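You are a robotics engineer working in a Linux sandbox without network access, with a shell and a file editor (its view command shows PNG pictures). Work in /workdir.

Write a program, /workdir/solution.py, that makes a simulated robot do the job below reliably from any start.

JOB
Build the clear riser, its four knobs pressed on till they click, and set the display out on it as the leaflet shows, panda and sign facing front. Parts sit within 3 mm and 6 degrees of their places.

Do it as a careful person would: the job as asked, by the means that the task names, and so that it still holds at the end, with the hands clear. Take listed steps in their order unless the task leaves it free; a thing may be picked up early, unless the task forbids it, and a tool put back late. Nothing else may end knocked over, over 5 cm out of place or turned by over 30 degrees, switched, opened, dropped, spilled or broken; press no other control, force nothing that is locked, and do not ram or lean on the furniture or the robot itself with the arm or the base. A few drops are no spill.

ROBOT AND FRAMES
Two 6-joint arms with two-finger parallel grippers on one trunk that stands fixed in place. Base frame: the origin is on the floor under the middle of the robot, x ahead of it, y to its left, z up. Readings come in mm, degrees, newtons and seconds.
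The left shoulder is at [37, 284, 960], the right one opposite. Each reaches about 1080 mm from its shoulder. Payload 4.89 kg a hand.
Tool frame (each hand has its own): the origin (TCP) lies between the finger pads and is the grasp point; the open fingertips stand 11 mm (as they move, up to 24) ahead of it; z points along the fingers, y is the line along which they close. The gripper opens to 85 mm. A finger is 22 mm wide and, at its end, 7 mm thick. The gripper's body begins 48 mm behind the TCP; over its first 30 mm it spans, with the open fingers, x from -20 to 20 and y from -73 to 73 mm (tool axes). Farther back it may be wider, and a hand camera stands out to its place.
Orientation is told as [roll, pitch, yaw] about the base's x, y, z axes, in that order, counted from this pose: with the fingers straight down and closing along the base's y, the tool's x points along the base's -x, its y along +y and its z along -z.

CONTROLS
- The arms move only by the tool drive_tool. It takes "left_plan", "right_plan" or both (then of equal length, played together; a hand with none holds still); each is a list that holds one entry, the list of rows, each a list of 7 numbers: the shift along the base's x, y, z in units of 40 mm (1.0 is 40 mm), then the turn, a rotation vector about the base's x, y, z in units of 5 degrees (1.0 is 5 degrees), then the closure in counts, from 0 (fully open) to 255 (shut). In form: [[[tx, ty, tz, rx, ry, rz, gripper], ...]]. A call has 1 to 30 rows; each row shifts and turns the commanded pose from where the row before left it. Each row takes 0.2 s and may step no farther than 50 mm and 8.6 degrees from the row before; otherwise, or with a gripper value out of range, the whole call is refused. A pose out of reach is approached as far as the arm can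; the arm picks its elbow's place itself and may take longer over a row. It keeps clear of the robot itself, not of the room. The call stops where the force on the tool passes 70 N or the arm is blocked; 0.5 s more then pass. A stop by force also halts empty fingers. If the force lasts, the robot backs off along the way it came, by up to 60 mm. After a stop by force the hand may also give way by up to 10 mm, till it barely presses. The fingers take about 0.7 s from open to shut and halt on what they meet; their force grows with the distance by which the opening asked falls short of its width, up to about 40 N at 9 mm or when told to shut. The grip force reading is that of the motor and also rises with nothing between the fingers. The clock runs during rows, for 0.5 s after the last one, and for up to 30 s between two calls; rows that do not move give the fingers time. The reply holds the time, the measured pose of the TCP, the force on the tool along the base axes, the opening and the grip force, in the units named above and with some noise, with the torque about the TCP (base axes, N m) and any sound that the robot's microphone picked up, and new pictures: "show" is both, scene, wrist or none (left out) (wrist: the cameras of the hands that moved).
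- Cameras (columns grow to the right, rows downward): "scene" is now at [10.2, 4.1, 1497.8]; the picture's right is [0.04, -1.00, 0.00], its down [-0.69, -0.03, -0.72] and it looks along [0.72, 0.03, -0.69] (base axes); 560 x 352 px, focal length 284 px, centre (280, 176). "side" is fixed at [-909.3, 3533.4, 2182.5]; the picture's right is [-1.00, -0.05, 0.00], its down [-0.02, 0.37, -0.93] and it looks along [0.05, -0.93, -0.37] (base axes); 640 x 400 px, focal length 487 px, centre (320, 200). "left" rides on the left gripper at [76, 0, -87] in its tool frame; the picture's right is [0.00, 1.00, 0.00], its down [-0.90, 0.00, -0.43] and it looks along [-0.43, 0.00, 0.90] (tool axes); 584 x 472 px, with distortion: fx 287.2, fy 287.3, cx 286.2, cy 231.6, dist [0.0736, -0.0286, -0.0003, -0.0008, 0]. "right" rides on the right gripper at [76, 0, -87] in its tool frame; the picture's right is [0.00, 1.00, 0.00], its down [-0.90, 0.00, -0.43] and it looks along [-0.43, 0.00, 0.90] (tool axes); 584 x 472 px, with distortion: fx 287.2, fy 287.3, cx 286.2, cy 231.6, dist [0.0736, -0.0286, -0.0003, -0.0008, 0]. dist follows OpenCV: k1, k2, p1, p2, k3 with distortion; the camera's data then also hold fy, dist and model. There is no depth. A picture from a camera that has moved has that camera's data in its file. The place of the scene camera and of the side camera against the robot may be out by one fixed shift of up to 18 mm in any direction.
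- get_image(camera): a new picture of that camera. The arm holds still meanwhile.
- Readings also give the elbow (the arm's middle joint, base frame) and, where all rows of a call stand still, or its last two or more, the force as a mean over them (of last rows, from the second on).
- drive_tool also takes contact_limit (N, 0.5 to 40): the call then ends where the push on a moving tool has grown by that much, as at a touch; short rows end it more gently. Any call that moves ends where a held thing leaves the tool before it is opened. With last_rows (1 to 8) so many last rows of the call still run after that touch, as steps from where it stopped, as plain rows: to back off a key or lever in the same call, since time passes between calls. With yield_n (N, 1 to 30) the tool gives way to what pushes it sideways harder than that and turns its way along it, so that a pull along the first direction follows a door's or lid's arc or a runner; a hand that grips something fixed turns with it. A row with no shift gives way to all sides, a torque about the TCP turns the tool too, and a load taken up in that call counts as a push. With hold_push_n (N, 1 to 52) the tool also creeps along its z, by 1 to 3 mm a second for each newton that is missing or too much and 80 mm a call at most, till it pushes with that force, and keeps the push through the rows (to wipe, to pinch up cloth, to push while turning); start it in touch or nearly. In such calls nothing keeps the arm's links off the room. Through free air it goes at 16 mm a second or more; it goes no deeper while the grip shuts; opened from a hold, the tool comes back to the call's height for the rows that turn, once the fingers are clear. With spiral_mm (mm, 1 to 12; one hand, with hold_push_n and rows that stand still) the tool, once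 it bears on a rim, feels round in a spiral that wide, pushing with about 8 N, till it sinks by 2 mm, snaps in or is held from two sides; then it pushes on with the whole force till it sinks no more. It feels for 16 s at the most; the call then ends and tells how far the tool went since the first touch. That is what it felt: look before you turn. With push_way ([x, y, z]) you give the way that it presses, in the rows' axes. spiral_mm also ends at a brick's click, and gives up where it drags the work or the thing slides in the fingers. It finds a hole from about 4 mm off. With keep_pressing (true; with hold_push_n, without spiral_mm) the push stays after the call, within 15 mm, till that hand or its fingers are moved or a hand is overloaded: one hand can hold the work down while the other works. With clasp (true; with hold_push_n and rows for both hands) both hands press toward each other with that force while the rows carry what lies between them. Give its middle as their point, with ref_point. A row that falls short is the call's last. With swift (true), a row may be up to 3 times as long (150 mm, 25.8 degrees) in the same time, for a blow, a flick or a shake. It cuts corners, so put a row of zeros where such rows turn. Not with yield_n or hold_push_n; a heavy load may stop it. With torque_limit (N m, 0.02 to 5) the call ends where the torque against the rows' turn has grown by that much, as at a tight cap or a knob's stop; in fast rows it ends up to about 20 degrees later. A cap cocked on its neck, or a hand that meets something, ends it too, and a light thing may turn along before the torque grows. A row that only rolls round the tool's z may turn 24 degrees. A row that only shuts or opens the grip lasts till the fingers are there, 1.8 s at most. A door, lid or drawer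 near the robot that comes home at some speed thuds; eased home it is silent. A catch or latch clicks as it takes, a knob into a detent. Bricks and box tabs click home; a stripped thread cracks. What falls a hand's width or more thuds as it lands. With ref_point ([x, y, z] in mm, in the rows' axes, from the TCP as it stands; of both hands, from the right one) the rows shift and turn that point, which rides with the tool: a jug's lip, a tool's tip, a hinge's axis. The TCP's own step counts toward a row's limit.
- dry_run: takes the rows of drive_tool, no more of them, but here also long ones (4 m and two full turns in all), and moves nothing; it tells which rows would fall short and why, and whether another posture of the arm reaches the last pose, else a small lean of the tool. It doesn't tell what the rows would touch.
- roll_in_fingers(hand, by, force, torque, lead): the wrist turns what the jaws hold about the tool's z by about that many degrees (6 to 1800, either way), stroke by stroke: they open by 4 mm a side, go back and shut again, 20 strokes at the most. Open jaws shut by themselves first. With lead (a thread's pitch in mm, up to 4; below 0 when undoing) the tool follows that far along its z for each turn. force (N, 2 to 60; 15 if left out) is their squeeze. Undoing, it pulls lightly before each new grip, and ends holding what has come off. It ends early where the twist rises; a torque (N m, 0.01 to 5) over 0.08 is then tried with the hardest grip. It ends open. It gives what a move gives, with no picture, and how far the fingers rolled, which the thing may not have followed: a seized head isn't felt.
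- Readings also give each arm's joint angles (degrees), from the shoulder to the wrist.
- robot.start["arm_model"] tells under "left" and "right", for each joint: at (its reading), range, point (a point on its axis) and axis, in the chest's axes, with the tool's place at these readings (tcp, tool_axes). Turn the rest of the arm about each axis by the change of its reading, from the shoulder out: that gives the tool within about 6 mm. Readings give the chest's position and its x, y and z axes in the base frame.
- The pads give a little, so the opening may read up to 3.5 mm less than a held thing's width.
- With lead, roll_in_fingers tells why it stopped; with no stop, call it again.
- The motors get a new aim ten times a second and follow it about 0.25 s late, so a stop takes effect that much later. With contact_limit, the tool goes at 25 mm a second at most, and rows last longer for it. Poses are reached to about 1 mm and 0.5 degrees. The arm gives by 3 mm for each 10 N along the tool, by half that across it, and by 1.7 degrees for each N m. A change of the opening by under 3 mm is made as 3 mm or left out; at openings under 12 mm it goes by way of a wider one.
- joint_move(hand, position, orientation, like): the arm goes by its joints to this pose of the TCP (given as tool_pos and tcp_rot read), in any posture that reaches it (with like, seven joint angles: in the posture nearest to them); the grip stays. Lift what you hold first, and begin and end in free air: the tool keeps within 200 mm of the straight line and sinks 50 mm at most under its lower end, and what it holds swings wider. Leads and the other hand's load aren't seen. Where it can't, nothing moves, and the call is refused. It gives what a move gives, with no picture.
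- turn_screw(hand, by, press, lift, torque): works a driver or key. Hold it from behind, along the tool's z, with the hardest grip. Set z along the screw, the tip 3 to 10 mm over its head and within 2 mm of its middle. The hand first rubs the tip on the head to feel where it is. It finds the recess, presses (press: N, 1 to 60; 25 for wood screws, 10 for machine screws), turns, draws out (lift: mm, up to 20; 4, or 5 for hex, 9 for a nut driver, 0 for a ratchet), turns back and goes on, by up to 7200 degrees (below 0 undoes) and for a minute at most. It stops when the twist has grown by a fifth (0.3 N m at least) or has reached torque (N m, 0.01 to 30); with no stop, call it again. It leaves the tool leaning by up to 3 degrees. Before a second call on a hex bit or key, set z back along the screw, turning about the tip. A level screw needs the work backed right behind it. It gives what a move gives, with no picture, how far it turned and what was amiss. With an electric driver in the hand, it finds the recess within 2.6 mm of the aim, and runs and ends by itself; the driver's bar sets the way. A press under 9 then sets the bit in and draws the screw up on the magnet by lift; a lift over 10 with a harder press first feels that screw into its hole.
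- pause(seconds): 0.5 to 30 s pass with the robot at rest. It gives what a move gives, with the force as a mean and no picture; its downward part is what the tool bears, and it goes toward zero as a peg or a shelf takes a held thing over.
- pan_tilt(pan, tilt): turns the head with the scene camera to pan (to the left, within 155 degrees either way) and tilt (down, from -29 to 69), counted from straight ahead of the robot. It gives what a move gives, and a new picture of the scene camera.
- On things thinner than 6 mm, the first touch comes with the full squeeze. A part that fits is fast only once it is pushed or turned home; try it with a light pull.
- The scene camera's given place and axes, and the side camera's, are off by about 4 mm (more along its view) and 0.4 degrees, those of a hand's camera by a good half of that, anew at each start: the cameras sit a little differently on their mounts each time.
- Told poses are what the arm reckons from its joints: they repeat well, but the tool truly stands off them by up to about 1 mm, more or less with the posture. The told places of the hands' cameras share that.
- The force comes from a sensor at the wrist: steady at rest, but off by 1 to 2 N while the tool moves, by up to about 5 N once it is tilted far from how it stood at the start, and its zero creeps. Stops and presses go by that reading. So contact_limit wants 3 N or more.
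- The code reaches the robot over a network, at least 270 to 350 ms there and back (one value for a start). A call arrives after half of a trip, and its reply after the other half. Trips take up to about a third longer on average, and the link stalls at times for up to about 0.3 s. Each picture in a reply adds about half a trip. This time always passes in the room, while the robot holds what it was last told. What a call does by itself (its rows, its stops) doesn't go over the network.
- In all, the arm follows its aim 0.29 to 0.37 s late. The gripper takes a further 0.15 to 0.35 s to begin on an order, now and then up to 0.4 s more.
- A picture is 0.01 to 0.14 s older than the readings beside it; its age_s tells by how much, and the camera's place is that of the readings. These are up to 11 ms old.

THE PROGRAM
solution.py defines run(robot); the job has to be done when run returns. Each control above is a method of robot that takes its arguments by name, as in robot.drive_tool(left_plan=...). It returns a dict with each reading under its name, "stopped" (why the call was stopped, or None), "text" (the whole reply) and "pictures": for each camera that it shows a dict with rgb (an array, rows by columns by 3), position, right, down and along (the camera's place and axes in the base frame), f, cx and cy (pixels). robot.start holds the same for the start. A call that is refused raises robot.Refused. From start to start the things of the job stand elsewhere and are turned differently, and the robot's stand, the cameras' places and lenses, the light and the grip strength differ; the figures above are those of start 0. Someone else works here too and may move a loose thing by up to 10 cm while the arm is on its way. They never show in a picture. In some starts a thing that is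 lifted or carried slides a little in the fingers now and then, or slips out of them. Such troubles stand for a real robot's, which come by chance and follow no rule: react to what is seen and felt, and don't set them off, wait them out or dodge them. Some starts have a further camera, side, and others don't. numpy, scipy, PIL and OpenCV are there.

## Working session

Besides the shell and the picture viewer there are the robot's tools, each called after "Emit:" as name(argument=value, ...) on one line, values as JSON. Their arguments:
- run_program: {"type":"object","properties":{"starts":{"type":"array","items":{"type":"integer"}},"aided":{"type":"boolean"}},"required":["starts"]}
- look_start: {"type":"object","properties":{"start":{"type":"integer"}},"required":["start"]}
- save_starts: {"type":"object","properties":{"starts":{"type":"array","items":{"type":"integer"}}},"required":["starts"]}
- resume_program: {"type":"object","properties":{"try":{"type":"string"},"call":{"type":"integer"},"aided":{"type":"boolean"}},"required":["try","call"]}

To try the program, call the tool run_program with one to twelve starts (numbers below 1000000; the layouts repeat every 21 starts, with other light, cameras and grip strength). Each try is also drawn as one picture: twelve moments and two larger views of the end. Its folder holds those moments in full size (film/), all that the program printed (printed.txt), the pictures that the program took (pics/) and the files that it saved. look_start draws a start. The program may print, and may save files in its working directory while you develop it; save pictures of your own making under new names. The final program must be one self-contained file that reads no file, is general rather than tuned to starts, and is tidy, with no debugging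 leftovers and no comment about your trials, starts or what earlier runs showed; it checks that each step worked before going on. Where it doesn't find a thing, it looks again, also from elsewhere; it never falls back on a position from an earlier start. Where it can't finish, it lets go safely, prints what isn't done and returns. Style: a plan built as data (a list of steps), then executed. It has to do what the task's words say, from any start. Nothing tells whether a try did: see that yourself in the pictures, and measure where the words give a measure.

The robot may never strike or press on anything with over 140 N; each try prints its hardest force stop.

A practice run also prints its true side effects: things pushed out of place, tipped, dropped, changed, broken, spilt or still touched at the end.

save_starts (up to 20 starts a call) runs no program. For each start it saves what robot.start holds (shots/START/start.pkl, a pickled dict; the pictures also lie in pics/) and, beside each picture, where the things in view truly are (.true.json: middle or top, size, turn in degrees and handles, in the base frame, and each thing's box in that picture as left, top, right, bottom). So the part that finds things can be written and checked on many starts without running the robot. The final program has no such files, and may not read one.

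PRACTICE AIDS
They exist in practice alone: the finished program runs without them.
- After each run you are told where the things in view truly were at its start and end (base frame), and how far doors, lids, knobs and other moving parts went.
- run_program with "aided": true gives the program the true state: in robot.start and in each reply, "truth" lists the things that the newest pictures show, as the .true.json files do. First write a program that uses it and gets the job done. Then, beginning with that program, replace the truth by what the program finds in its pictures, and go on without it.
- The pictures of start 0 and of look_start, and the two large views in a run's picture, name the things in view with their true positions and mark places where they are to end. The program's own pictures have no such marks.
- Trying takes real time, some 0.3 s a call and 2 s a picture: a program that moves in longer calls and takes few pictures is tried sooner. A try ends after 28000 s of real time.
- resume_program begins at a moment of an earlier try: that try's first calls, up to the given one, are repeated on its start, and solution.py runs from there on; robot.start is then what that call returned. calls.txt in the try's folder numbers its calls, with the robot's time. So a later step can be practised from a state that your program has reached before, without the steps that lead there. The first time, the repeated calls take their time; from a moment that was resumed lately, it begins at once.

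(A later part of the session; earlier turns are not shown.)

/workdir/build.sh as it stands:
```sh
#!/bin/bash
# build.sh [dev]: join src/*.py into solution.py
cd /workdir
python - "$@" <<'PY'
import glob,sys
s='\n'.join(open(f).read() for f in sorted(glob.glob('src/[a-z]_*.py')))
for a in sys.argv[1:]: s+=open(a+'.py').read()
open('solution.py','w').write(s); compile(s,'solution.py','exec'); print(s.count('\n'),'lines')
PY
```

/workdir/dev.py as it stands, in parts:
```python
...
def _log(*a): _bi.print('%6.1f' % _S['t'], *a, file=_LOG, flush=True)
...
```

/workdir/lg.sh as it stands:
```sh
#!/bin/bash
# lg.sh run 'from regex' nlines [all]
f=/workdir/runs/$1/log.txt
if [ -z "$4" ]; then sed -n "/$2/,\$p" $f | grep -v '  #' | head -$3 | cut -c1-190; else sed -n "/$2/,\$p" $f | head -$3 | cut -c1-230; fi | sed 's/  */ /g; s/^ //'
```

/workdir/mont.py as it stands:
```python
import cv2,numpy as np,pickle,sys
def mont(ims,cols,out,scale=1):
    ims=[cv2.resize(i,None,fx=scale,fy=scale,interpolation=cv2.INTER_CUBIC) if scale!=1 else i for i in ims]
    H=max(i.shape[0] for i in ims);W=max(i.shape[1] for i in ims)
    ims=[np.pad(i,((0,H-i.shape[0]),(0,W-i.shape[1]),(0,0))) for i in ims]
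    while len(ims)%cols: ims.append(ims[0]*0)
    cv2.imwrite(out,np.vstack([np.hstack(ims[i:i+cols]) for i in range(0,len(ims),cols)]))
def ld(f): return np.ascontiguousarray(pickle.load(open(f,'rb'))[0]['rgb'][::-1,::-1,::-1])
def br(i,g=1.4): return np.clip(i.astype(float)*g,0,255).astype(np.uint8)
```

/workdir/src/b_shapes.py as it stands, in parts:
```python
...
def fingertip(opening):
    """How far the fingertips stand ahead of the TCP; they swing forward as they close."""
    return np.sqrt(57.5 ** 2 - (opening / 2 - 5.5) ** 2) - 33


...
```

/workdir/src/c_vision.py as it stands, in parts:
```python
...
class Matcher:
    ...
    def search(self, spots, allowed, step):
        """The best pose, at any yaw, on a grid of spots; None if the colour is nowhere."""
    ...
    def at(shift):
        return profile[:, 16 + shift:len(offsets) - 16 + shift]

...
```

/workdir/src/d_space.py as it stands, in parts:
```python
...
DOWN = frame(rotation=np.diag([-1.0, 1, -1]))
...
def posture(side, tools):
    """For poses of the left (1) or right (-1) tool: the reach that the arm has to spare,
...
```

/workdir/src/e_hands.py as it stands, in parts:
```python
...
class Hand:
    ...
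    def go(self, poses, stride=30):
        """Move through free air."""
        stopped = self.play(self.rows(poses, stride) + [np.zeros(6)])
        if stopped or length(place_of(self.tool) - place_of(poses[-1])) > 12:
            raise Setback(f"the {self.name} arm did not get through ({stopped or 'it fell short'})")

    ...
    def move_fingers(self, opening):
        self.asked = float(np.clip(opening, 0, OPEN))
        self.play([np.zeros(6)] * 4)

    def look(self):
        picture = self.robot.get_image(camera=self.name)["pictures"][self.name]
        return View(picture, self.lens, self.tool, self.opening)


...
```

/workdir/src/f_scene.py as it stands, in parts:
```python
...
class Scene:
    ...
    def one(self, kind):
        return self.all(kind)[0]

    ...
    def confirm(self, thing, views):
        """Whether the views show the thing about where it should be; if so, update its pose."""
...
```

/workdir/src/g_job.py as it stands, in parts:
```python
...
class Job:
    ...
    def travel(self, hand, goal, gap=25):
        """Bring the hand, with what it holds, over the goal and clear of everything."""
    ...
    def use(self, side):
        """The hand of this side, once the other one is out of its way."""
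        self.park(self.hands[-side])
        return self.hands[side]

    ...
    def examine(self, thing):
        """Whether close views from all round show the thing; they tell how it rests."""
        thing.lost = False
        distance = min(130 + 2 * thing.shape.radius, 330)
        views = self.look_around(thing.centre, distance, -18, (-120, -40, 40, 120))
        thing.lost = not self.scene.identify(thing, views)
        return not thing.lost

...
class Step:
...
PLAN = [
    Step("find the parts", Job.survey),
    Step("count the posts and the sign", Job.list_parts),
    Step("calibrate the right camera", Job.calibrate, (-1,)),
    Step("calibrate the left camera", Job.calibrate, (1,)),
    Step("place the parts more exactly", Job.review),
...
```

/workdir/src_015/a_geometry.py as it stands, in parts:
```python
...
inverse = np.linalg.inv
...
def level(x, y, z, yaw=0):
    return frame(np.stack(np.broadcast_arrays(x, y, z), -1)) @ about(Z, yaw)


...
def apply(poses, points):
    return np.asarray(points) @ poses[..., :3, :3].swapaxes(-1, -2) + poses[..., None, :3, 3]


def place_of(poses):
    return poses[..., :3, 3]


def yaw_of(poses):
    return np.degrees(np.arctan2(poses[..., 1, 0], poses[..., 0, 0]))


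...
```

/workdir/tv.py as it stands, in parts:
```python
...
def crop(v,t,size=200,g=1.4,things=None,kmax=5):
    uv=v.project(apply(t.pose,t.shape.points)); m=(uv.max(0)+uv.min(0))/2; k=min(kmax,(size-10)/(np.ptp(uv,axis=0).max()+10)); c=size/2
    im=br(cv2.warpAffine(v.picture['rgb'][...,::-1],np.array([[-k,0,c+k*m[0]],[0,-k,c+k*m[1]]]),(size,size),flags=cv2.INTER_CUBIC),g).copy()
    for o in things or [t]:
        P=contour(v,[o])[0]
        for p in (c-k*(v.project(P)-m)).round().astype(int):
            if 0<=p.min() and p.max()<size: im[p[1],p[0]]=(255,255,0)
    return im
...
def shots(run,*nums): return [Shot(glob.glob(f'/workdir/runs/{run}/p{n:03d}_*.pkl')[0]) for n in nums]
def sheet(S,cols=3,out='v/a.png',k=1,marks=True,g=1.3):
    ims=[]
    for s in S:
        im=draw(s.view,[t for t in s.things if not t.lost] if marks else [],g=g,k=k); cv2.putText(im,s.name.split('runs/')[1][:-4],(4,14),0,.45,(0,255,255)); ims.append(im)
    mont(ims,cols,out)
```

Emit:
run_program(starts=[0], aided=true)

```text
start 0: the program ran to its end; ended at 336 s after 140 calls; force stops 0; side effects: none; picture: runs/018_start0/film.png
truly, at the start (base frame, mm): riser plinth middle [903.0, 40.0, 756.0], turned -91.0 degrees; riser post middle [956.0, 454.0, 801.0], turned -89.0 degrees; riser post middle [956.0, 406.0, 801.0], turned -89.0 degrees; riser post middle [957.0, 358.0, 801.0], turned -89.0 degrees; riser post middle [958.0, 310.0, 801.0], turned -89.0 degrees; clear riser deck middle [688.0, 64.0, 755.0], turned 97.0 degrees; small cocoa tub middle [789.0, -239.0, 784.0], turned -104.0 degrees; small cocoa tub middle [968.0, -341.0, 784.0], turned 11.0 degrees; panda ornament middle [854.0, -469.0, 780.0], turned 110.0 degrees; oblong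 sweet dish middle [653.0, -201.0, 750.0], turned 82.0 degrees; foil truffle middle [660.0, -376.0, 750.0], turned 139.0 degrees; foil truffle middle [856.0, -224.0, 750.0], turned 96.0 degrees; foil truffle middle [882.0, -393.0, 750.0], turned -79.0 degrees; roast sample tin middle [784.0, 308.0, 771.0], turned -175.0 degrees; roast sample tin middle [787.0, 554.0, 771.0], turned 82.0 degrees; roast sample tin middle [705.0, 303.0, 771.0], turned 136.0 degrees
truly, at the end (base frame, mm): riser plinth middle [903.0, 40.0, 756.0], turned -91.0 degrees; riser post middle [956.0, 454.0, 801.0], turned -89.0 degrees; riser post middle [956.0, 406.0, 801.0], turned -89.0 degrees; riser post middle [957.0, 358.0, 801.0], turned -89.0 degrees; riser post middle [958.0, 310.0, 801.0], turned -89.0 degrees; clear riser deck middle [688.0, 64.0, 755.0], turned 97.0 degrees; small cocoa tub middle [789.0, -239.0, 784.0], turned -104.0 degrees; small cocoa tub middle [968.0, -341.0, 784.0], turned 11.0 degrees; panda ornament middle [854.0, -469.0, 780.0], turned 110.0 degrees; oblong sweet dish middle [652.0, -201.0, 750.0], turned 79.0 degrees; foil truffle middle [660.0, -376.0, 750.0], turned 140.0 degrees; foil truffle middle [882.0, -393.0, 750.0], turned -79.0 degrees; roast sample tin middle [784.0, 308.0, 771.0], turned -175.0 degrees; roast sample tin middle [787.0, 554.0, 771.0], turned 82.0 degrees; roast sample tin middle [763.0, 264.0, 771.0], turned 134.0 degrees; cocoa sign middle [791.0, -346.0, 776.0], turned -116.0 degrees
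0 setbacks; ['The riser is built and the display is set out.']
```

```bash
cd /workdir && grep -E 'FLOOR|STALL' runs/018_start0/log.txt | cut -c1-120; tail -28 runs/018_start0/log.txt | grep '#' | sed 's/.* r //; s/d \[.*\] g/g/; s/->.* w/w/' | tr '\n' ';'; python - <<'E'
from tv import *
S=shots('018_start0',23,24,25,26)
ims=[crop(s.view,s.scene.one('dish'),size=380) for s in S[:3]]
mont(ims,3,'v/a.png')
E
```

```text
 150.0 FLOOR 2.7195685472004243 2.7195685472004243
 154.4 STALL 0 5.5 w 42.9 tip 7.256470967180235 [-0.3  0.7 -0.6]
 161.3 STALL 0 7 w 43.7 tip 10.673531765584698 [-0.7  0.8  3.5]
 167.6 STALL 0 8.5 w 42.9 tip 12.55647096718019 [-0.9  1.7  4.5]
 174.6 STALL 0 10 w 45.2 tip 15.101548291413565 [ 0.   0.7 -1.4]
 181.3 STALL 0 12 w 42.1 tip 5.942547927130818 [-0.1  0.9 -0.1]
 187.8 STALL 0 14 w 44.7 tip 16.524300822999976 [-0.3  0.7 -1.2]
 194.1 STALL 0 17 w 44.5 tip 19.593750355073325 [-0.1  0.6 -0.3]
 200.7 STALL 29 7 w 42.9 tip 11.05647096718019 [-0.3  0.8  3.3]
 208.0 STALL 29 10 w 44.7 tip 12.82430082299993 [0.  0.7 0.4]
 215.2 STALL 29 14 w 45.5 tip 15.348495918525714 [-0.1  0.8 -1.1]
 251.6 STALL long 6 w 85.5 tip 14.097174748653515 [-0.1  0.6 -0.8]
 257.6 STALL long 8.5 w 85.3 tip 18.112330888961537 [0.  0.3 3. ]
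 265.1 STALL long 11 w 84.8 tip 21.001927479763935 [-0.1  0.6 -0.5]
9 g 146 {'contact_limit': 6} w 35.9 0.0 ;4 g 198  w 21.3 18.1 ;4 g 198  w 21.3 17.9 ;4 g 192  w 21.3 0.0 ;6 g 192  w 21.3 0.1 ;4 g 165  w 30.4 0.1 ;4 g 198  w 21.3 17.3 ;4 g 189  w 22.4 0.1 ;6 g 189  w 22.4 0.1 ;4 g 165  w 30.4 0.1 ;4 g 198  w 21.3 17.4 ;4 g 186  w 23.1 0.0 ;6 g 186  w 23.1 0.0 ;4 g 165  w 29.9 0.1 ;4 g 198  w 21.3 17.3 ;4 g 184  w 23.9 0.0 ;6 g 184  w 23.9 0.1 ;4 g 165  w 29.9 0.0 ;4 g 198  w 21.3 17.7 ;4 g 182  w 23.9 0.1 ;6 g 182  w 23.9 0.1 ;4 g 165  w 29.9 0.1 ;4 g 198  w 21.3 18.0 ;4 g 180  w 25.2 0.0 ;6 g 180  w 25.2 0.0 ;4 g 165  w 29.9 0.0 ;
```

View /workdir/v/a.png

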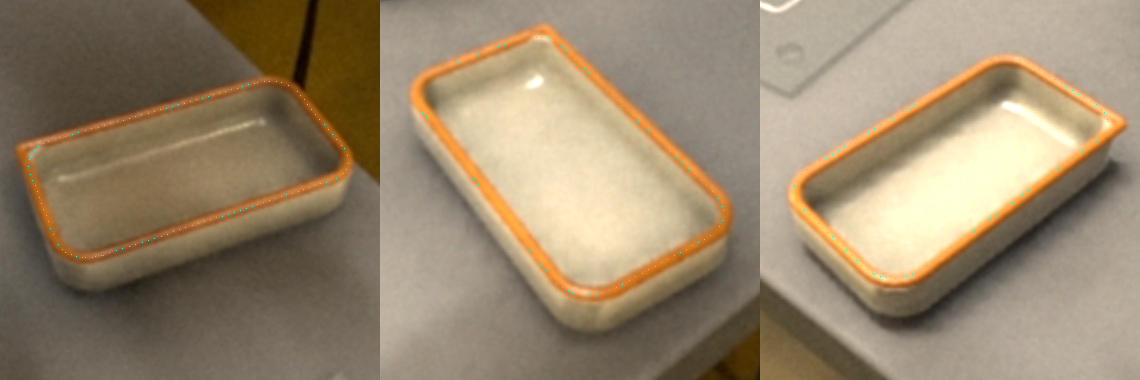

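```bash
cd /workdir && cat > x5.py <<'E'

def _probe(job):
    dish = job.scene.one('dish'); hand = job.use(-1); job.examine(dish); hand.asked = 20
    def tool(x, y, h, turn, w=20): return dish.pose @ level(x, y, h + fingertip(w), turn) @ DOWN
    turn = min((90, 270), key=lambda t: abs(posture(-1, tool(0, 0, 10, t))[1]))
    job.travel(hand, tool(0, 0, 10, turn)); hand.move_fingers(20); sign = 1
    for y, h in ((0, 17), (0, 14), (0, 12), (0, 10), (0, 8.5), (0, 7), (0, 5.5), (29, 12), (29, 8.5), (29, 5.5)):
        hand.go([tool(0, y, 45, turn)]); job.scene.confirm(dish, [hand.look()]); p0 = dish.pose; sign = -sign
        hand.go([tool(0, y, h, turn)], 10); hand.go([tool(9 * sign, y, h, turn)], 2); at = place_of(inverse(p0) @ hand.tool)
        hand.go([tool(0, y, h, turn)], 3); hand.go([tool(0, y, 45, turn)], 10); job.scene.confirm(dish, [hand.look()])
        moved = apply(inverse(p0) @ dish.pose, [(0, y, 0)])[0]
        _log('PLAY', y, 'tip %.1f' % (at[2] - fingertip(20)), 'w', hand.opening, 'tool %.1f dish %.1f' % (at[0], moved[0]), 'wall - thickness %.1f' % (abs(at[0] - moved[0]) + hand.opening / 2), 'turn %.1f' % yaw_of(inverse(p0) @ dish.pose))
PLAN[5:] = [Step('probe', _probe)]
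E
./build.sh dev x5
```

```text
1915 lines
```

Emit:
run_program(starts=[0], aided=true)

```text
start 0: the program ran to its end; ended at 253 s after 128 calls; force stops 0; side effects: none; picture: runs/019_start0/film.png
truly, at the start (base frame, mm): riser plinth middle [903.0, 40.0, 756.0], turned -91.0 degrees; riser post middle [956.0, 454.0, 801.0], turned -89.0 degrees; riser post middle [956.0, 406.0, 801.0], turned -89.0 degrees; riser post middle [957.0, 358.0, 801.0], turned -89.0 degrees; riser post middle [958.0, 310.0, 801.0], turned -89.0 degrees; clear riser deck middle [688.0, 64.0, 755.0], turned 97.0 degrees; small cocoa tub middle [789.0, -239.0, 784.0], turned -104.0 degrees; small cocoa tub middle [968.0, -341.0, 784.0], turned 11.0 degrees; panda ornament middle [854.0, -469.0, 780.0], turned 110.0 degrees; oblong sweet dish middle [653.0, -201.0, 750.0], turned 82.0 degrees; foil truffle middle [660.0, -376.0, 750.0], turned 139.0 degrees; foil truffle middle [856.0, -224.0, 750.0], turned 96.0 degrees; foil truffle middle [882.0, -393.0, 750.0], turned -79.0 degrees; roast sample tin middle [784.0, 308.0, 771.0], turned -175.0 degrees; roast sample tin middle [787.0, 554.0, 771.0], turned 82.0 degrees; roast sample tin middle [705.0, 303.0, 771.0], turned 136.0 degrees
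truly, at the end (base frame, mm): riser plinth middle [903.0, 40.0, 756.0], turned -91.0 degrees; riser post middle [956.0, 454.0, 801.0], turned -89.0 degrees; riser post middle [956.0, 406.0, 801.0], turned -89.0 degrees; riser post middle [957.0, 358.0, 801.0], turned -89.0 degrees; riser post middle [958.0, 310.0, 801.0], turned -89.0 degrees; clear riser deck middle [688.0, 64.0, 755.0], turned 97.0 degrees; small cocoa tub middle [789.0, -239.0, 784.0], turned -104.0 degrees; small cocoa tub middle [968.0, -341.0, 784.0], turned 11.0 degrees; oblong sweet dish middle [651.0, -202.0, 750.0], turned 82.0 degrees; foil truffle middle [660.0, -376.0, 750.0], turned 139.0 degrees; roast sample tin middle [784.0, 308.0, 771.0], turned -175.0 degrees; roast sample tin middle [787.0, 554.0, 771.0], turned 82.0 degrees; roast sample tin middle [705.0, 303.0, 771.0], turned 136.0 degrees; cocoa sign middle [791.0, -346.0, 776.0], turned -116.0 degrees; riser knob middle [840.0, 281.0, 749.0], turned -50.0 degrees; riser knob middle [848.0, 435.0, 749.0], turned -121.0 degrees
0 setbacks; ['The riser is built and the display is set out.']
```

```bash
cd /workdir && grep -E 'PLAY' runs/019_start0/log.txt | cut -c1-120; ./lg.sh 017_start1 'STEP lay the deck' 44 all | grep -v look | cut -c1-170
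```

```text
 154.9 PLAY 0 tip 17.7 w 19.5 tool -9.7 dish -1.0 wall - thickness 18.5 turn 0.1
 165.7 PLAY 0 tip 13.5 w 19.5 tool 8.7 dish 0.8 wall - thickness 17.7 turn -0.1
 176.6 PLAY 0 tip 12.4 w 19.5 tool -9.1 dish -2.6 wall - thickness 16.2 turn 0.1
 187.6 PLAY 0 tip 9.7 w 19.5 tool 9.1 dish 2.0 wall - thickness 16.8 turn -0.1
 198.4 PLAY 0 tip 8.5 w 19.5 tool -8.9 dish -1.5 wall - thickness 17.2 turn 0.2
 209.2 PLAY 0 tip 7.2 w 19.5 tool 8.2 dish 1.5 wall - thickness 16.5 turn -0.2
 219.9 PLAY 0 tip 4.7 w 19.5 tool -8.6 dish -2.0 wall - thickness 16.4 turn 0.5
 230.8 PLAY 29 tip 12.0 w 19.5 tool 8.6 dish 2.5 wall - thickness 15.9 turn -1.1
 241.5 PLAY 29 tip 8.5 w 19.5 tool -8.4 dish -2.1 wall - thickness 16.0 turn 0.6
 252.2 PLAY 29 tip 5.3 w 19.5 tool 8.9 dish 1.1 wall - thickness 17.6 turn -0.3
526.1 STEP lay the deck on the posts call 207
526.1 plan deck upright [619. 25.4 740. ] -> [838.1 39.9 845. ] L c3.1 w4 o19 | lean 15 roll -72 spare 231 | lean 15 roll -77 spare 22 0.4s
530.3 #208 l 10 d [ 25.4 125.4 57.6] g 128 -> [768.8, 150.3, 912.6] F [-0.3, -0.6, -0.5] w 42.5 0.2 
533.6 #210 l 9 d [ 0.5 -220.4 -0.7] g 128 -> [769.0, -70.7, 911.4] F [-0.7, -0.5, -0.6] w 42.5 0.2 
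533.6 confirm plinth True n 886 share 0.59 like 0.71 [802.2 40.2 740. ] -90.0 err [-0.9 -0.8 0. ] yaw -0.0 tilt 0.0/0
539.4 #212 l 16 d [-94.5 98. -54.5] g 198 -> [674.1, 27.6, 856.8] F [0.2, -1.0, -0.7] w 19.7 0.1 
539.4 confirm deck True n 310 share 0.94 like 1.00 [618.5 25.4 740. ] -89.9 err [-0.5 -0.6 0. ] yaw 0.1 tilt 0.0/0
541.4 #214 l 2 d [-0.1 -0.3 0. ] g 198 -> [674.2, 27.5, 856.9] F [0.4, -0.9, -0.6] w 19.7 0.0 
545.8 #215 l 18 d [ -0.2 -0.2 -84.3] g 198 {'contact_limit': 6} -> [674.4, 26.6, 772.4] F [-0.1, -0.5, -0.3] w 19.7 0.0 
548.1 #216 l 4 d [0. 0. 0.] g 255 -> [674.4, 26.5, 772.4] F [0.3, -0.6, -0.2] w 4.1 36.7 
553.1 #217 l 20 d [218.8 14.6 135.3] g 255 -> [893.8, 41.8, 907.2] F [0.1, -0.3, -1.5] w 4.1 36.6 
553.1 refine deck n 65 share 0.27 change [-1. 0. -4.4] [-1.6 18.4 0. ] err [3.1 0.2 5.6] yaw 0.3 tilt 18.5/1
555.4 #219 l 4 d [-14.2 -2. 0. ] g 255 -> [878.9, 39.6, 909.7] F [-1.1, -1.5, 2.8] w 5.5 38.4 
558.1 #220 l 9 d [ 0.7 0.2 -13.9] g 255 {'contact_limit': 4} -> [879.8, 39.5, 897.3] F [0.1, -1.1, 4.1] w 6.7 39.1 
560.4 #221 l 4 d [0. 0. 0.] g 214 -> [879.5, 39.6, 897.2] F [-0.5, -1.3, -0.4] w 13.9 0.2 
562.3 #222 l 4 d [ 0. 0. 30.4] g 214 -> [879.6, 39.5, 923.8] F [-0.6, -1.2, -0.8] w 13.9 0.0 
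562.3 confirm plinth False n 102 share 0.21 like -0.06 [802.2 40.2 740. ] -90.0 err [-0.9 -0.8 0. ] yaw -0.0 tilt 0.0/0
565.5 #224 l 7 d [ 0. 0. 110.] g 214 -> [880.1, 39.7, 1034.5] F [-0.3, -1.6, -0.2] w 13.9 0.1 
565.5 confirm plinth False n 213 share 0.29 like 0.08 [802.2 40.2 740. ] -90.0 err [-0.9 -0.8 0. ] yaw -0.0 tilt 0.0/0
565.5 PRINT lay the deck on the posts: the plinth is not where it was; trying again
570.8 #226 l 12 d [-139.9 74.2 -118.2] g 0 -> [740.8, 113.0, 915.7] F [-0.1, -0.9, -0.1] w 85.2 0.0 
576.0 #228 l 18 d [ -0.6 -146.5 0.6] g 0 -> [740.5, -33.3, 916.5] F [-0.7, -0.3, -0.4] w 85.2 0.0 
576.0 confirm plinth True n 1221 share 0.48 like 0.66 [802.4 40.2 740. ] -90.0 err [-0.7 -0.8 0. ] yaw 0.0 tilt 0.0/0
576.0 STEP set knob 1 on its post call 229
576.0 plan knob upright [920.5 270.1 740. ] -> [875.9 203.2 851.4] L c0.7 w20 o35 | lean 5 roll 1 spare 30 | lean 5 roll -9 spare 43 0.6s
581.8 #230 l 12 d [180.5 303.4 -1.7] g 151 -> [921.2, 269.9, 914.5] F [0.5, 0.1, -0.2] w 35.3 0.1 
581.8 confirm knob True n 24 share 0.80 like 0.77 [921.1 270.7 740. ] 0.0 no truth
583.7 #232 l 2 d [0.4 0.8 0. ] g 151 -> [921.3, 269.8, 914.6] F [0.3, 0.1, 0.0] w 34.8 0.1 
590.6 #233 l 30 d [ 0.3 0.9 -147.4] g 151 {'contact_limit': 6} -> [921.4, 270.3, 768.2] F [-0.5, 0.1, 0.5] w 34.8 0.1 
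591.6 #234 l 1 d [0. 0. 0.] g 151 {'contact_limit': 6} -> [921.4, 270.3, 767.9] F [-0.4, 0.1, 0.3] w 34.8 0.1 
593.7 #235 l 4 d [0. 0. 0.] g 204 -> [921.4, 270.3, 767.9] F [-0.2, 0.3, 0.3] w 19.7 18.7 
598.0 #236 l 16 d [-45.1 -67.2 151. ] g 204 -> [876.6, 202.8, 919.0] F [0.0, 0.1, -0.8] w 19.7 19.0 
598.0 confirm plinth True n 249 share 0.31 like 0.25 [802.2 40.7 740. ] -89.9 err [-0.9 -0.3 0. ] yaw 0.1 tilt 0.0/0
600.1 #238 l 2 d [-0.8 0.9 0. ] g 204 -> [876.7, 203.9, 918.4] F [-0.4, -0.2, -0.4] w 19.7 18.6 
```

```bash
cd /workdir && grep -A12 'STEP lay truffle 1' runs/017_start14/log.txt | grep -o 'p[0-9]*_[a-z_]*' | tr '\n' ' '; grep -A22 'STEP lay truffle 1' runs/017_start14/log.txt | grep -o 'p[0-9]*_[a-z_]*' | tr '\n' ' '; python - <<'E'
from tv import *
import re
L=open('runs/017_start14/log.txt').read(); n=int(re.search(r'p(\d+)_set_down',L[L.index('STEP lay truffle 1'):]).group(1))
sheet(shots('017_start2',97,98)+shots('017_start14',n,n+1),2,marks=False,g=1.6)
E
```

```text
p089_take_r p090_set_down_r p089_take_r p090_set_down_r p091_check_r p092_check_r p093_lookouts_r 
```

View /workdir/v/a.png

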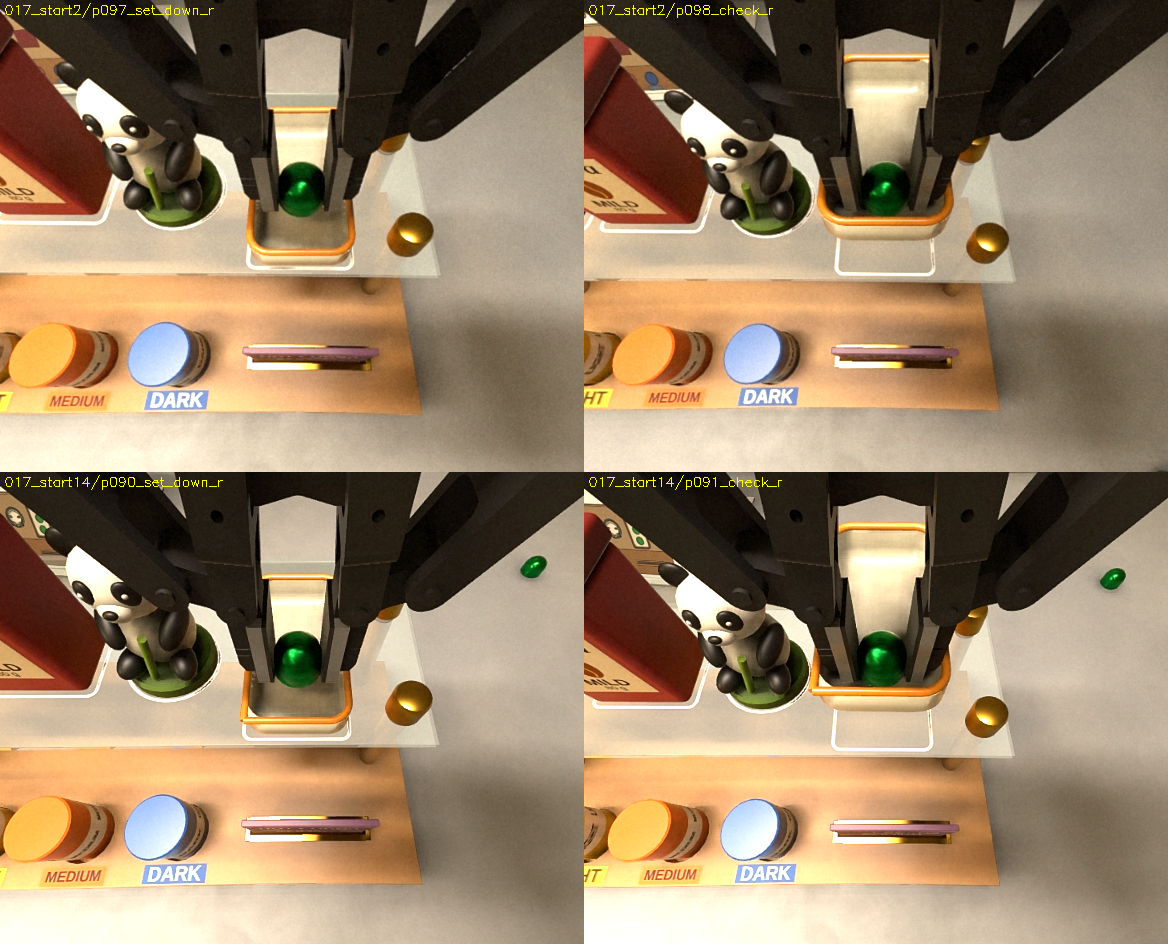

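```bash
cd /workdir && cat src/a_geometry.py src/b_shapes.py
```

```text
"""Build the clear riser and set the cocoa display out on it as the leaflet shows.

The hand cameras find every part and are calibrated on the deck's printed outlines. The plinth
is drawn to where both arms reach it. Each step of PLAN then looks at its part, chooses a grasp
that is free at both ends, carries the part low, seats it by touch and looks at the result.
Lengths are in mm, angles in degrees, forces in newtons; poses are 4x4 matrices in the base frame.
"""
from contextlib import suppress
from dataclasses import dataclass, field
from functools import cache, cached_property
from itertools import compress, islice, product

import cv2
import numpy as np
from scipy.optimize import least_squares
from scipy.spatial import ConvexHull
from scipy.spatial.transform import Rotation

TABLE = 740.0
X, Y, Z = np.eye(3)
inverse = np.linalg.inv


class Setback(Exception):
    """An attempt went wrong in a way that another look and another try may mend."""


# ------------------------------------------------------------------------------------ geometry

def length(vectors):
    return np.linalg.norm(vectors, axis=-1)


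def frame(position=(0, 0, 0), rotation=np.eye(3)):
    """Poses from positions and rotation matrices; leading axes broadcast."""
    position, rotation = np.asarray(position, float), np.asarray(rotation, float)
    poses = np.zeros(np.broadcast_shapes(position.shape[:-1], rotation.shape[:-2]) + (4, 4))
    poses[..., :3, :3], poses[..., :3, 3], poses[..., 3, 3] = rotation, position, 1
    return poses


def turned(vectors):
    """Poses that only turn, by these rotation vectors."""
    vectors = np.asarray(vectors, float)
    matrices = Rotation.from_rotvec(vectors.reshape(-1, 3), degrees=True).as_matrix()
    return frame(rotation=matrices.reshape(vectors.shape[:-1] + (3, 3)))


def about(axis, angles):
    return turned(np.multiply.outer(angles, axis))


def level(x, y, z, yaw=0):
    return frame(np.stack(np.broadcast_arrays(x, y, z), -1)) @ about(Z, yaw)


def raised(poses, height):
    return frame(np.multiply.outer(height, Z)) @ poses


def nudged(pose, change, pivot=(0, 0, 0)):
    """The pose shifted by change[:3] and turned by change[3:] about a pivot, in its own axes."""
    return pose @ frame(np.add(pivot, change[:3])) @ turned(change[3:]) @ frame(np.negative(pivot))


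def apply(poses, points):
    return np.asarray(points) @ poses[..., :3, :3].swapaxes(-1, -2) + poses[..., None, :3, 3]


def place_of(poses):
    return poses[..., :3, 3]


def yaw_of(poses):
    return np.degrees(np.arctan2(poses[..., 1, 0], poses[..., 0, 0]))


def tilt_of(poses):
    return np.degrees(np.arccos(np.clip(poses[..., 2, 2], -1, 1)))


def angle_between(first, second):
    trace = (first[..., :3, :3] * second[..., :3, :3]).sum((-1, -2))
    return np.degrees(np.arccos(np.clip((trace - 1) / 2, -1, 1)))


def wrap(angles):
    return (angles + 180) % 360 - 180


def grid(*axes):
    """All combinations of the values, one array for each axis."""
    return [a.ravel() for a in np.meshgrid(*axes, indexing="ij")]


def outline(half_x, half_y, corner):
    """The corners of a rounded rectangle."""
    arc = np.radians(np.linspace(0, 90, 7 if corner > 6 else 3))
    quarter = np.c_[half_x - corner * (1 - np.cos(arc)), half_y - corner * (1 - np.sin(arc))]
    return np.vstack([quarter, quarter[::-1] * (-1, 1), -quarter, quarter[::-1] * (1, -1)])


def spread_over(spans, spacing):
    """Where evenly spaced points fall on a chain of spans: on which span, and at what share."""
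    walked = np.r_[0, np.cumsum(spans)]
    stops = np.arange(0, walked[-1], spacing)
    span = np.searchsorted(walked, stops, "right") - 1
    return span, ((stops - walked[span]) / spans[span])[:, None]


def trace(corners, spacing):
    """Evenly spaced points around a polygon."""
    sides = np.roll(corners, -1, 0) - corners
    side, share = spread_over(length(sides), spacing)
    return corners[side] + share * sides[side]

# -------------------------------------------------------------------------------------- shapes
# A thing's origin is the middle of its underside and its front is its own -y side.

@dataclass(eq=False)
class Part:
    """A convex piece of a thing. Its role is "solid", "support" (things may stand on it),
    "print" (a flat patch), "line" (a printed outline) or "clear" (solid, but not to be seen)."""
    colour: str
    points: np.ndarray
    role: str = "solid"

    @cached_property
    def hull(self):
        return ConvexHull(self.points)

    @cached_property
    def planes(self):
        return np.unique(self.hull.equations.round(4), axis=0)

    def silhouette(self, eye):
        """The two ends of each edge that parts the facets facing the eye from the others."""
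        hull = self.hull
        facing = hull.equations[:, :3] @ eye + hull.equations[:, 3] > 0
        facet, corner = np.nonzero(facing[:, None] & ~facing[hull.neighbors])
        return [self.points[hull.simplices[facet, (corner + i) % 3]] for i in (1, 2)]

    def moved(self, pose):
        return Part(self.colour, apply(pose, self.points), self.role)

    def contains(self, points):
        return (points @ self.planes[:, :3].T + self.planes[:, 3]).max(-1) < -0.05

    def crossed(self, starts, ways, first, last):
        """Whether the lines start + t * way pass through the part, for t from first to last."""
        outside = starts @ self.planes[:, :3].T + self.planes[:, 3] + 0.6
        rate = ways @ self.planes[:, :3].T + 1e-9
        crossing = -outside / rate
        enters = np.where(rate < 0, crossing, first).max(-1).clip(min=first)
        return enters < np.where(rate > 0, crossing, last).min(-1).clip(max=last)

    def surface(self, count):
        """Points spread over the surface, and their normals."""
        if self.role == "line":
            ring = self.points[:len(self.points) // 2]
            points = trace(ring, length(ring - np.roll(ring, 1, 0)).sum() / count)
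            return points, np.tile(Z, (len(points), 1))
        corners = self.points[self.hull.simplices]
        area = np.cumsum(length(np.cross(*(corners[:, 1:] - corners[:, :1]).swapaxes(0, 1))))
        facet = np.searchsorted(area, (np.arange(count) + 0.5) / count * area[-1])
        weights = np.random.default_rng(0).dirichlet((1, 1, 1), count)
        return np.einsum("nk,nkd->nd", weights, corners[facet]), self.hull.equations[facet, :3]


def slab(colour, half_x, half_y, bottom, top, at=(0, 0), corner=0.2, role="solid"):
    ring = outline(half_x, half_y, corner) + at
    return Part(colour, np.vstack([np.c_[ring, np.full(len(ring), z)] for z in (top, bottom)]), role)


def soft_box(colour, half_x, half_y, bottom, top, radius):
    """A box with all of its edges rounded."""
    insets = [(radius * (1 - np.cos(a)), radius * (1 - np.sin(a))) for a in np.radians([0, 45, 80])]
    return Part(colour, np.vstack([
        slab(colour, half_x - side, half_y - side, bottom + end, top - end, corner=radius - side).points
        for side, end in insets]))


def lathe(colour, profile, at=(0, 0), role="solid"):
    angles = np.radians(np.arange(0, 360, 15))
    rings = [np.c_[r * np.cos(angles), r * np.sin(angles), np.full(24, z)] for r, z in profile]
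    return Part(colour, np.vstack(rings) + (*at, 0), role)


def drum(colour, radius, bottom, top, at=(0, 0), role="solid"):
    return lathe(colour, [(radius, top), (radius, bottom)], at, role)


def egg(colour, centre, radii, turn=(0, 0, 0)):
    ball = lathe(colour, [(np.cos(a), np.sin(a)) for a in np.radians(np.arange(-80, 90, 20))])
    rotation = Rotation.from_euler("xyz", turn, degrees=True).as_matrix()
    return Part(colour, ball.points * radii).moved(frame(centre, rotation))


# The ways of resting, by how far the thing has tipped over and has rolled about its own axis.
RESTS = {"upright": (0, 0), "upside down": (180, 0),
         **{f"lying {roll}": (90, roll) for roll in range(0, 360, 45)}}


def tipped(rest):
    return about(Y, RESTS[rest][0]) @ about(Z, RESTS[rest][1])


@dataclass(eq=False)
class Shape:
    """What a kind of thing looks like. It looks the same again after a turn by `repeat`."""
    parts: list
    repeat: int = 360

    @cached_property
    def points(self):
        return np.vstack([part.points for part in self.parts])

    @cached_property
    def middle(self):
        return (self.points.min(0) + self.points.max(0)) / 2

    @cached_property
    def radius(self):
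        return length(self.points - self.middle).max()

    def settle(self, rest, most):
        """Rock it by up to so many degrees till its weight lies lowest: that pose and height."""
        poses = turned(np.transpose(grid(*[np.arange(-most, most + 1)] * 2, 0))) @ tipped(rest)
        below = poses[:, 2, :3] @ (self.samples[0].mean(0) - self.points).T
        cost = below.max(1) + 0.01 * angle_between(poses, tipped(rest))
        return poses[cost.argmin()], cost.min()

    @cache
    def resting(self, rest):
        """Its pose when it rests this way on level ground, over the origin."""
        if rest == "upright":
            return frame()
        pose = self.settle(rest, 12)[0] @ frame(-self.middle)
        return raised(pose, -apply(pose, self.points)[:, 2].min())

    @cached_property
    def rests(self):
        """The ways in which it can rest without being held up."""
        return [rest for rest, (_, roll) in RESTS.items() if roll < self.repeat
                and self.settle(rest, 12)[1] < self.settle(rest, 30)[1] + 1.5]

    @cached_property
    def solids(self):
        return [part for part in self.parts if part.role in ("solid", "support")]

    @cached_property
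    def samples(self):
        """Points on the visible surface, with their normals and the bits of their colours."""
        coloured = [part for part in self.parts if part.colour]
        total = sum(part.hull.area ** 0.5 for part in coloured)
        found = []
        for part in coloured:
            points, normals = part.surface(int(260 * part.hull.area ** 0.5 / total))
            bare = np.ones(len(points), bool)
            for other in self.parts:
                if other.role not in ("clear", "line"):
                    bare &= ~other.contains(points)
            found.append((points[bare], normals[bare], np.full(bare.sum(), bits_of(part))))
        return [np.concatenate(column) for column in zip(*found)]


POST_HOLES = [(-163, 73.5), (163, 73.5), (-163, -2.5), (163, -2.5)]
SOCKETS = {"yellow": (-125, -60), "orange": (-55, -60), "blue": (15, -60)}
SLOT = (110, -60)
MARKS = {"green tub": (-112, -3.1), "red tub": (-43, -3.1), "panda": (28.1, -3.1),
         "dish": (103.2, -3.1)}
RACK_HOLES = [(x, 0) for x in (-72, -24, 24, 72)]
PLINTH_TOP, DECK_TOP, DISH_FLOOR, SHOULDER = 20, 5, 4, 98


def plinth_shape():
    flat = dict(bottom=PLINTH_TOP - 0.1, top=PLINTH_TOP + 0.1, role="print")
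    parts = [slab("wood", 189.8, 94.7, 0, PLINTH_TOP, role="support"),
             slab("brass", 44.8, 8, PLINTH_TOP, PLINTH_TOP + 12, SLOT)]
    parts += [drum("", 3.9, at=at, **flat) for at in POST_HOLES]
    for colour, (x, y) in SOCKETS.items():
        parts += [drum(colour, 19.6, at=(x, y), **flat),
                  slab(colour, 22, 6.8, at=(x, y - 28.1), **flat)]
    return Shape(parts)


def deck_shape():
    line = dict(bottom=DECK_TOP - 0.5, top=DECK_TOP - 0.4, role="line")
    return Shape([slab("line", 30.3, 24.3, at=MARKS["green tub"], corner=4, **line),
                  slab("line", 30.3, 24.3, at=MARKS["red tub"], corner=4, **line),
                  drum("line", 27.4, at=MARKS["panda"], **line),
                  slab("line", 29.3, 51.3, at=MARKS["dish"], corner=4, **line),
                  slab("", 180, 57.5, 0, DECK_TOP, role="clear"),
                  slab("", 148, 2, DECK_TOP, 30, (0, 55.5), role="clear")])


def tin_shape(colour):
    return Shape([drum(colour, 17.6, 0, 49.5), drum(colour, 18.3, 49.5, 61.5),
                  drum("label", 17.8, 19, 40, role="print")], repeat=15)


def tub_shape(colour):
    return Shape([soft_box(colour, 27.4, 21.3, 0, 84, 3.4), soft_box(colour, 29, 23, 76.6, 88, 3.9),
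                  slab("label", 20.1, 21.5, 15.6, 60.8, role="print")], repeat=180)


def dish_shape():
    walls = [slab("", 1.5, 48, 0, 20, (x, 0), role="clear") for x in (-26.3, 26.3)]
    walls += [slab("", 25, 1.5, 0, 20, (0, y), role="clear") for y in (-49.3, 49.3)]
    return Shape([slab("rim", 26.5, 49.4, 19.7, 19.8, corner=11, role="line"), *walls,
                  slab("paper glare", 20, 43, 0, DISH_FLOOR - 1, corner=8, role="floor")], repeat=180)


def panda_shape():
    parts = [drum("lawn", 26.3, 0, 5.5), egg("paper glare", (0, 2.9, 26.4), (20.3, 18, 21.7)),
             egg("paper glare", (0, -0.2, 58.9), (18.7, 16.4, 16.4))]
    for side in (-1, 1):
        parts += [egg("black", (side * 13.1, 0.6, 73.2), (5.6, 2.7, 5.8)),
                  egg("black", (side * 6.3, -13, 59.5), (4.5, 3, 5)),
                  egg("black", (side * 15.1, -6.2, 36.8), (5.8, 12.6, 6), (21.5, 0, -19.5 * side)),
                  egg("black", (side * 12.4, -14.7, 15.5), (8.2, 10.6, 6.9))]
    return Shape(parts)


def leaflet_shape():
    parts = [slab("paper label", 211, 1.5, 1, 70, role="print"), slab("", 212, 1, 0, 304)]
    return Shape([part.moved(about(X, -29.5)) for part in parts])


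SHAPES = {
    "plinth": plinth_shape(),
    "deck": deck_shape(),
    "leaflet": leaflet_shape(),
    "rack": Shape([slab("wood", 95, 25, 0, 18)], repeat=180),
    "holder": Shape([slab("wood", 45, 22, 0, 6), slab("wood", 45, 8, 6, 18)], repeat=180),
    "post": Shape([drum("steel", 3.6, 0, 13), drum("steel", 7.5, 13, SHOULDER),
                   drum("steel", 7.5, SHOULDER - 0.1, SHOULDER + 0.1, role="print"),
                   lathe("steel", [(3.8, SHOULDER), (3.8, 112), (2.6, 113.3)])], repeat=15),
    "sign": Shape([slab("purple", 40, 2, 0, 60)]),
    "knob": Shape([lathe("brass", [(10, 0), (9.9, 13.5), (9, 16.3), (5.5, 18)]),
                   drum("black", 4, -0.1, 0.1, role="print")], repeat=15),
    "dish": dish_shape(),
    "panda": panda_shape(),
    "truffle": Shape([lathe("foil", [(10.6, 0), (10.8, 7), (10.6, 11), (9.3, 14.5), (6.3, 17.3),
                                     (2.5, 19.5)])], repeat=15),
    **{f"{colour} tin": tin_shape(colour) for colour in SOCKETS},
    **{f"{colour} tub": tub_shape(colour) for colour in ("green", "red")},
}
SIGN_IN_HOLDER = frame((0, 0, 6))
SHAPES["sign in holder"] = Shape(
    [SHAPES["sign"].parts[0].moved(SIGN_IN_HOLDER), *SHAPES["holder"].parts], repeat=180)


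class Thing:
    """Something on the table. It moves along with the thing that it is `on`, and its `rim` tells
    how deep it sits in a hole of that thing, or over a peg."""

    def __init__(self, kind, pose, on=None, rim=0, lost=False):
        self.kind, self.on, self.rim, self.lost = kind, on, rim, lost
        self.pose, self.rest = pose, "upright"
        self.measured = False       # whether its yaw is known better than one picture tells it
        self.seats = []             # where it was last bound for, and where it was taken from

    @property
    def pose(self):
        return self.on.pose @ self.local if self.on else self.local

    @pose.setter
    def pose(self, pose):
        self.local = inverse(self.on.pose) @ pose if self.on else pose

    @property
    def seat(self):
        return Seat(self.on, self.local, self.rim)

    def lose(self):
        self.lost, self.seats = True, [self.seat]

    def attach(self, base):
        pose, self.on = self.pose, base
        self.pose = pose

    @property
    def shape(self):
        return SHAPES[self.kind]

    @property
    def centre(self):
        return apply(self.pose, [self.shape.middle])[0]

    @property
    def shows_yaw(self):
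        return self.shape.repeat > 15 or "lying" in self.rest

    def rides_on(self, other):
        return self is other or (self.on is not None and self.on.rides_on(other))


@dataclass
class Seat:
    """A place for a thing, in the frame of the thing under it or, without one, on the table."""
    base: Thing
    place: np.ndarray
    rim: float = 0

    @property
    def pose(self):
        return self.base.pose @ self.place if self.base else self.place

    def holds(self, thing):
        """Whether the thing sits here, well within what the job allows."""
        miss, repeat = inverse(self.pose) @ thing.pose, thing.shape.repeat
        turn = abs((yaw_of(miss) + repeat / 2) % repeat - repeat / 2) * thing.shows_yaw
        near = length(place_of(miss)) < (3 if thing.kind == "deck" else 2)
        return thing.on is self.base and near and max(turn, tilt_of(miss)) < 4

    def receive(self, thing):
        thing.on, thing.local, thing.rim, thing.measured = self.base, self.place, self.rim, False
        thing.rest = max(RESTS, key=lambda rest: tipped(rest)[2] @ self.place[2])


# --------------------------------------------------------------------------------- the gripper

OPEN = 85.3


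def fingertip(opening):
    """How far the fingertips stand ahead of the TCP; they swing forward as they close."""
    return np.sqrt(57.5 ** 2 - (opening / 2 - 5.5) ** 2) - 33


def finger_parts(opening):
    """Pad and knuckle of both fingers in the tool frame, from rows of
    (half width, inner y, outer y, z)."""
    y, tip = opening / 2, fingertip(opening)
    pad = [(11, y, y + 7, tip), (11, y, y + 12, tip - 20), (11, y, y + 14, tip - 37.5)]
    knuckle = [(13.5, y + 3, y + 14, tip - 37.5), (19.5, y + 2, y + 31, tip - 49),
               (19.5, 8, 62 + y / 4, -75)]
    return [Part("", np.array([(sx * half, sy * edge, z) for half, *edges, z in rows
                               for edge in edges for sx in (-1, 1)]))
            for rows in (pad, knuckle) for sy in (-1, 1)]


PALM = slab("", 22, 30, -80, -54)
WRIST = [drum("", 42, -150, -80), slab("", 30, 26, -125, -72, (72, 0)),
         slab("", 12, 26, -120, -68, (-48, 0))]
FOREARM = drum("", 62, -300, -150)
```

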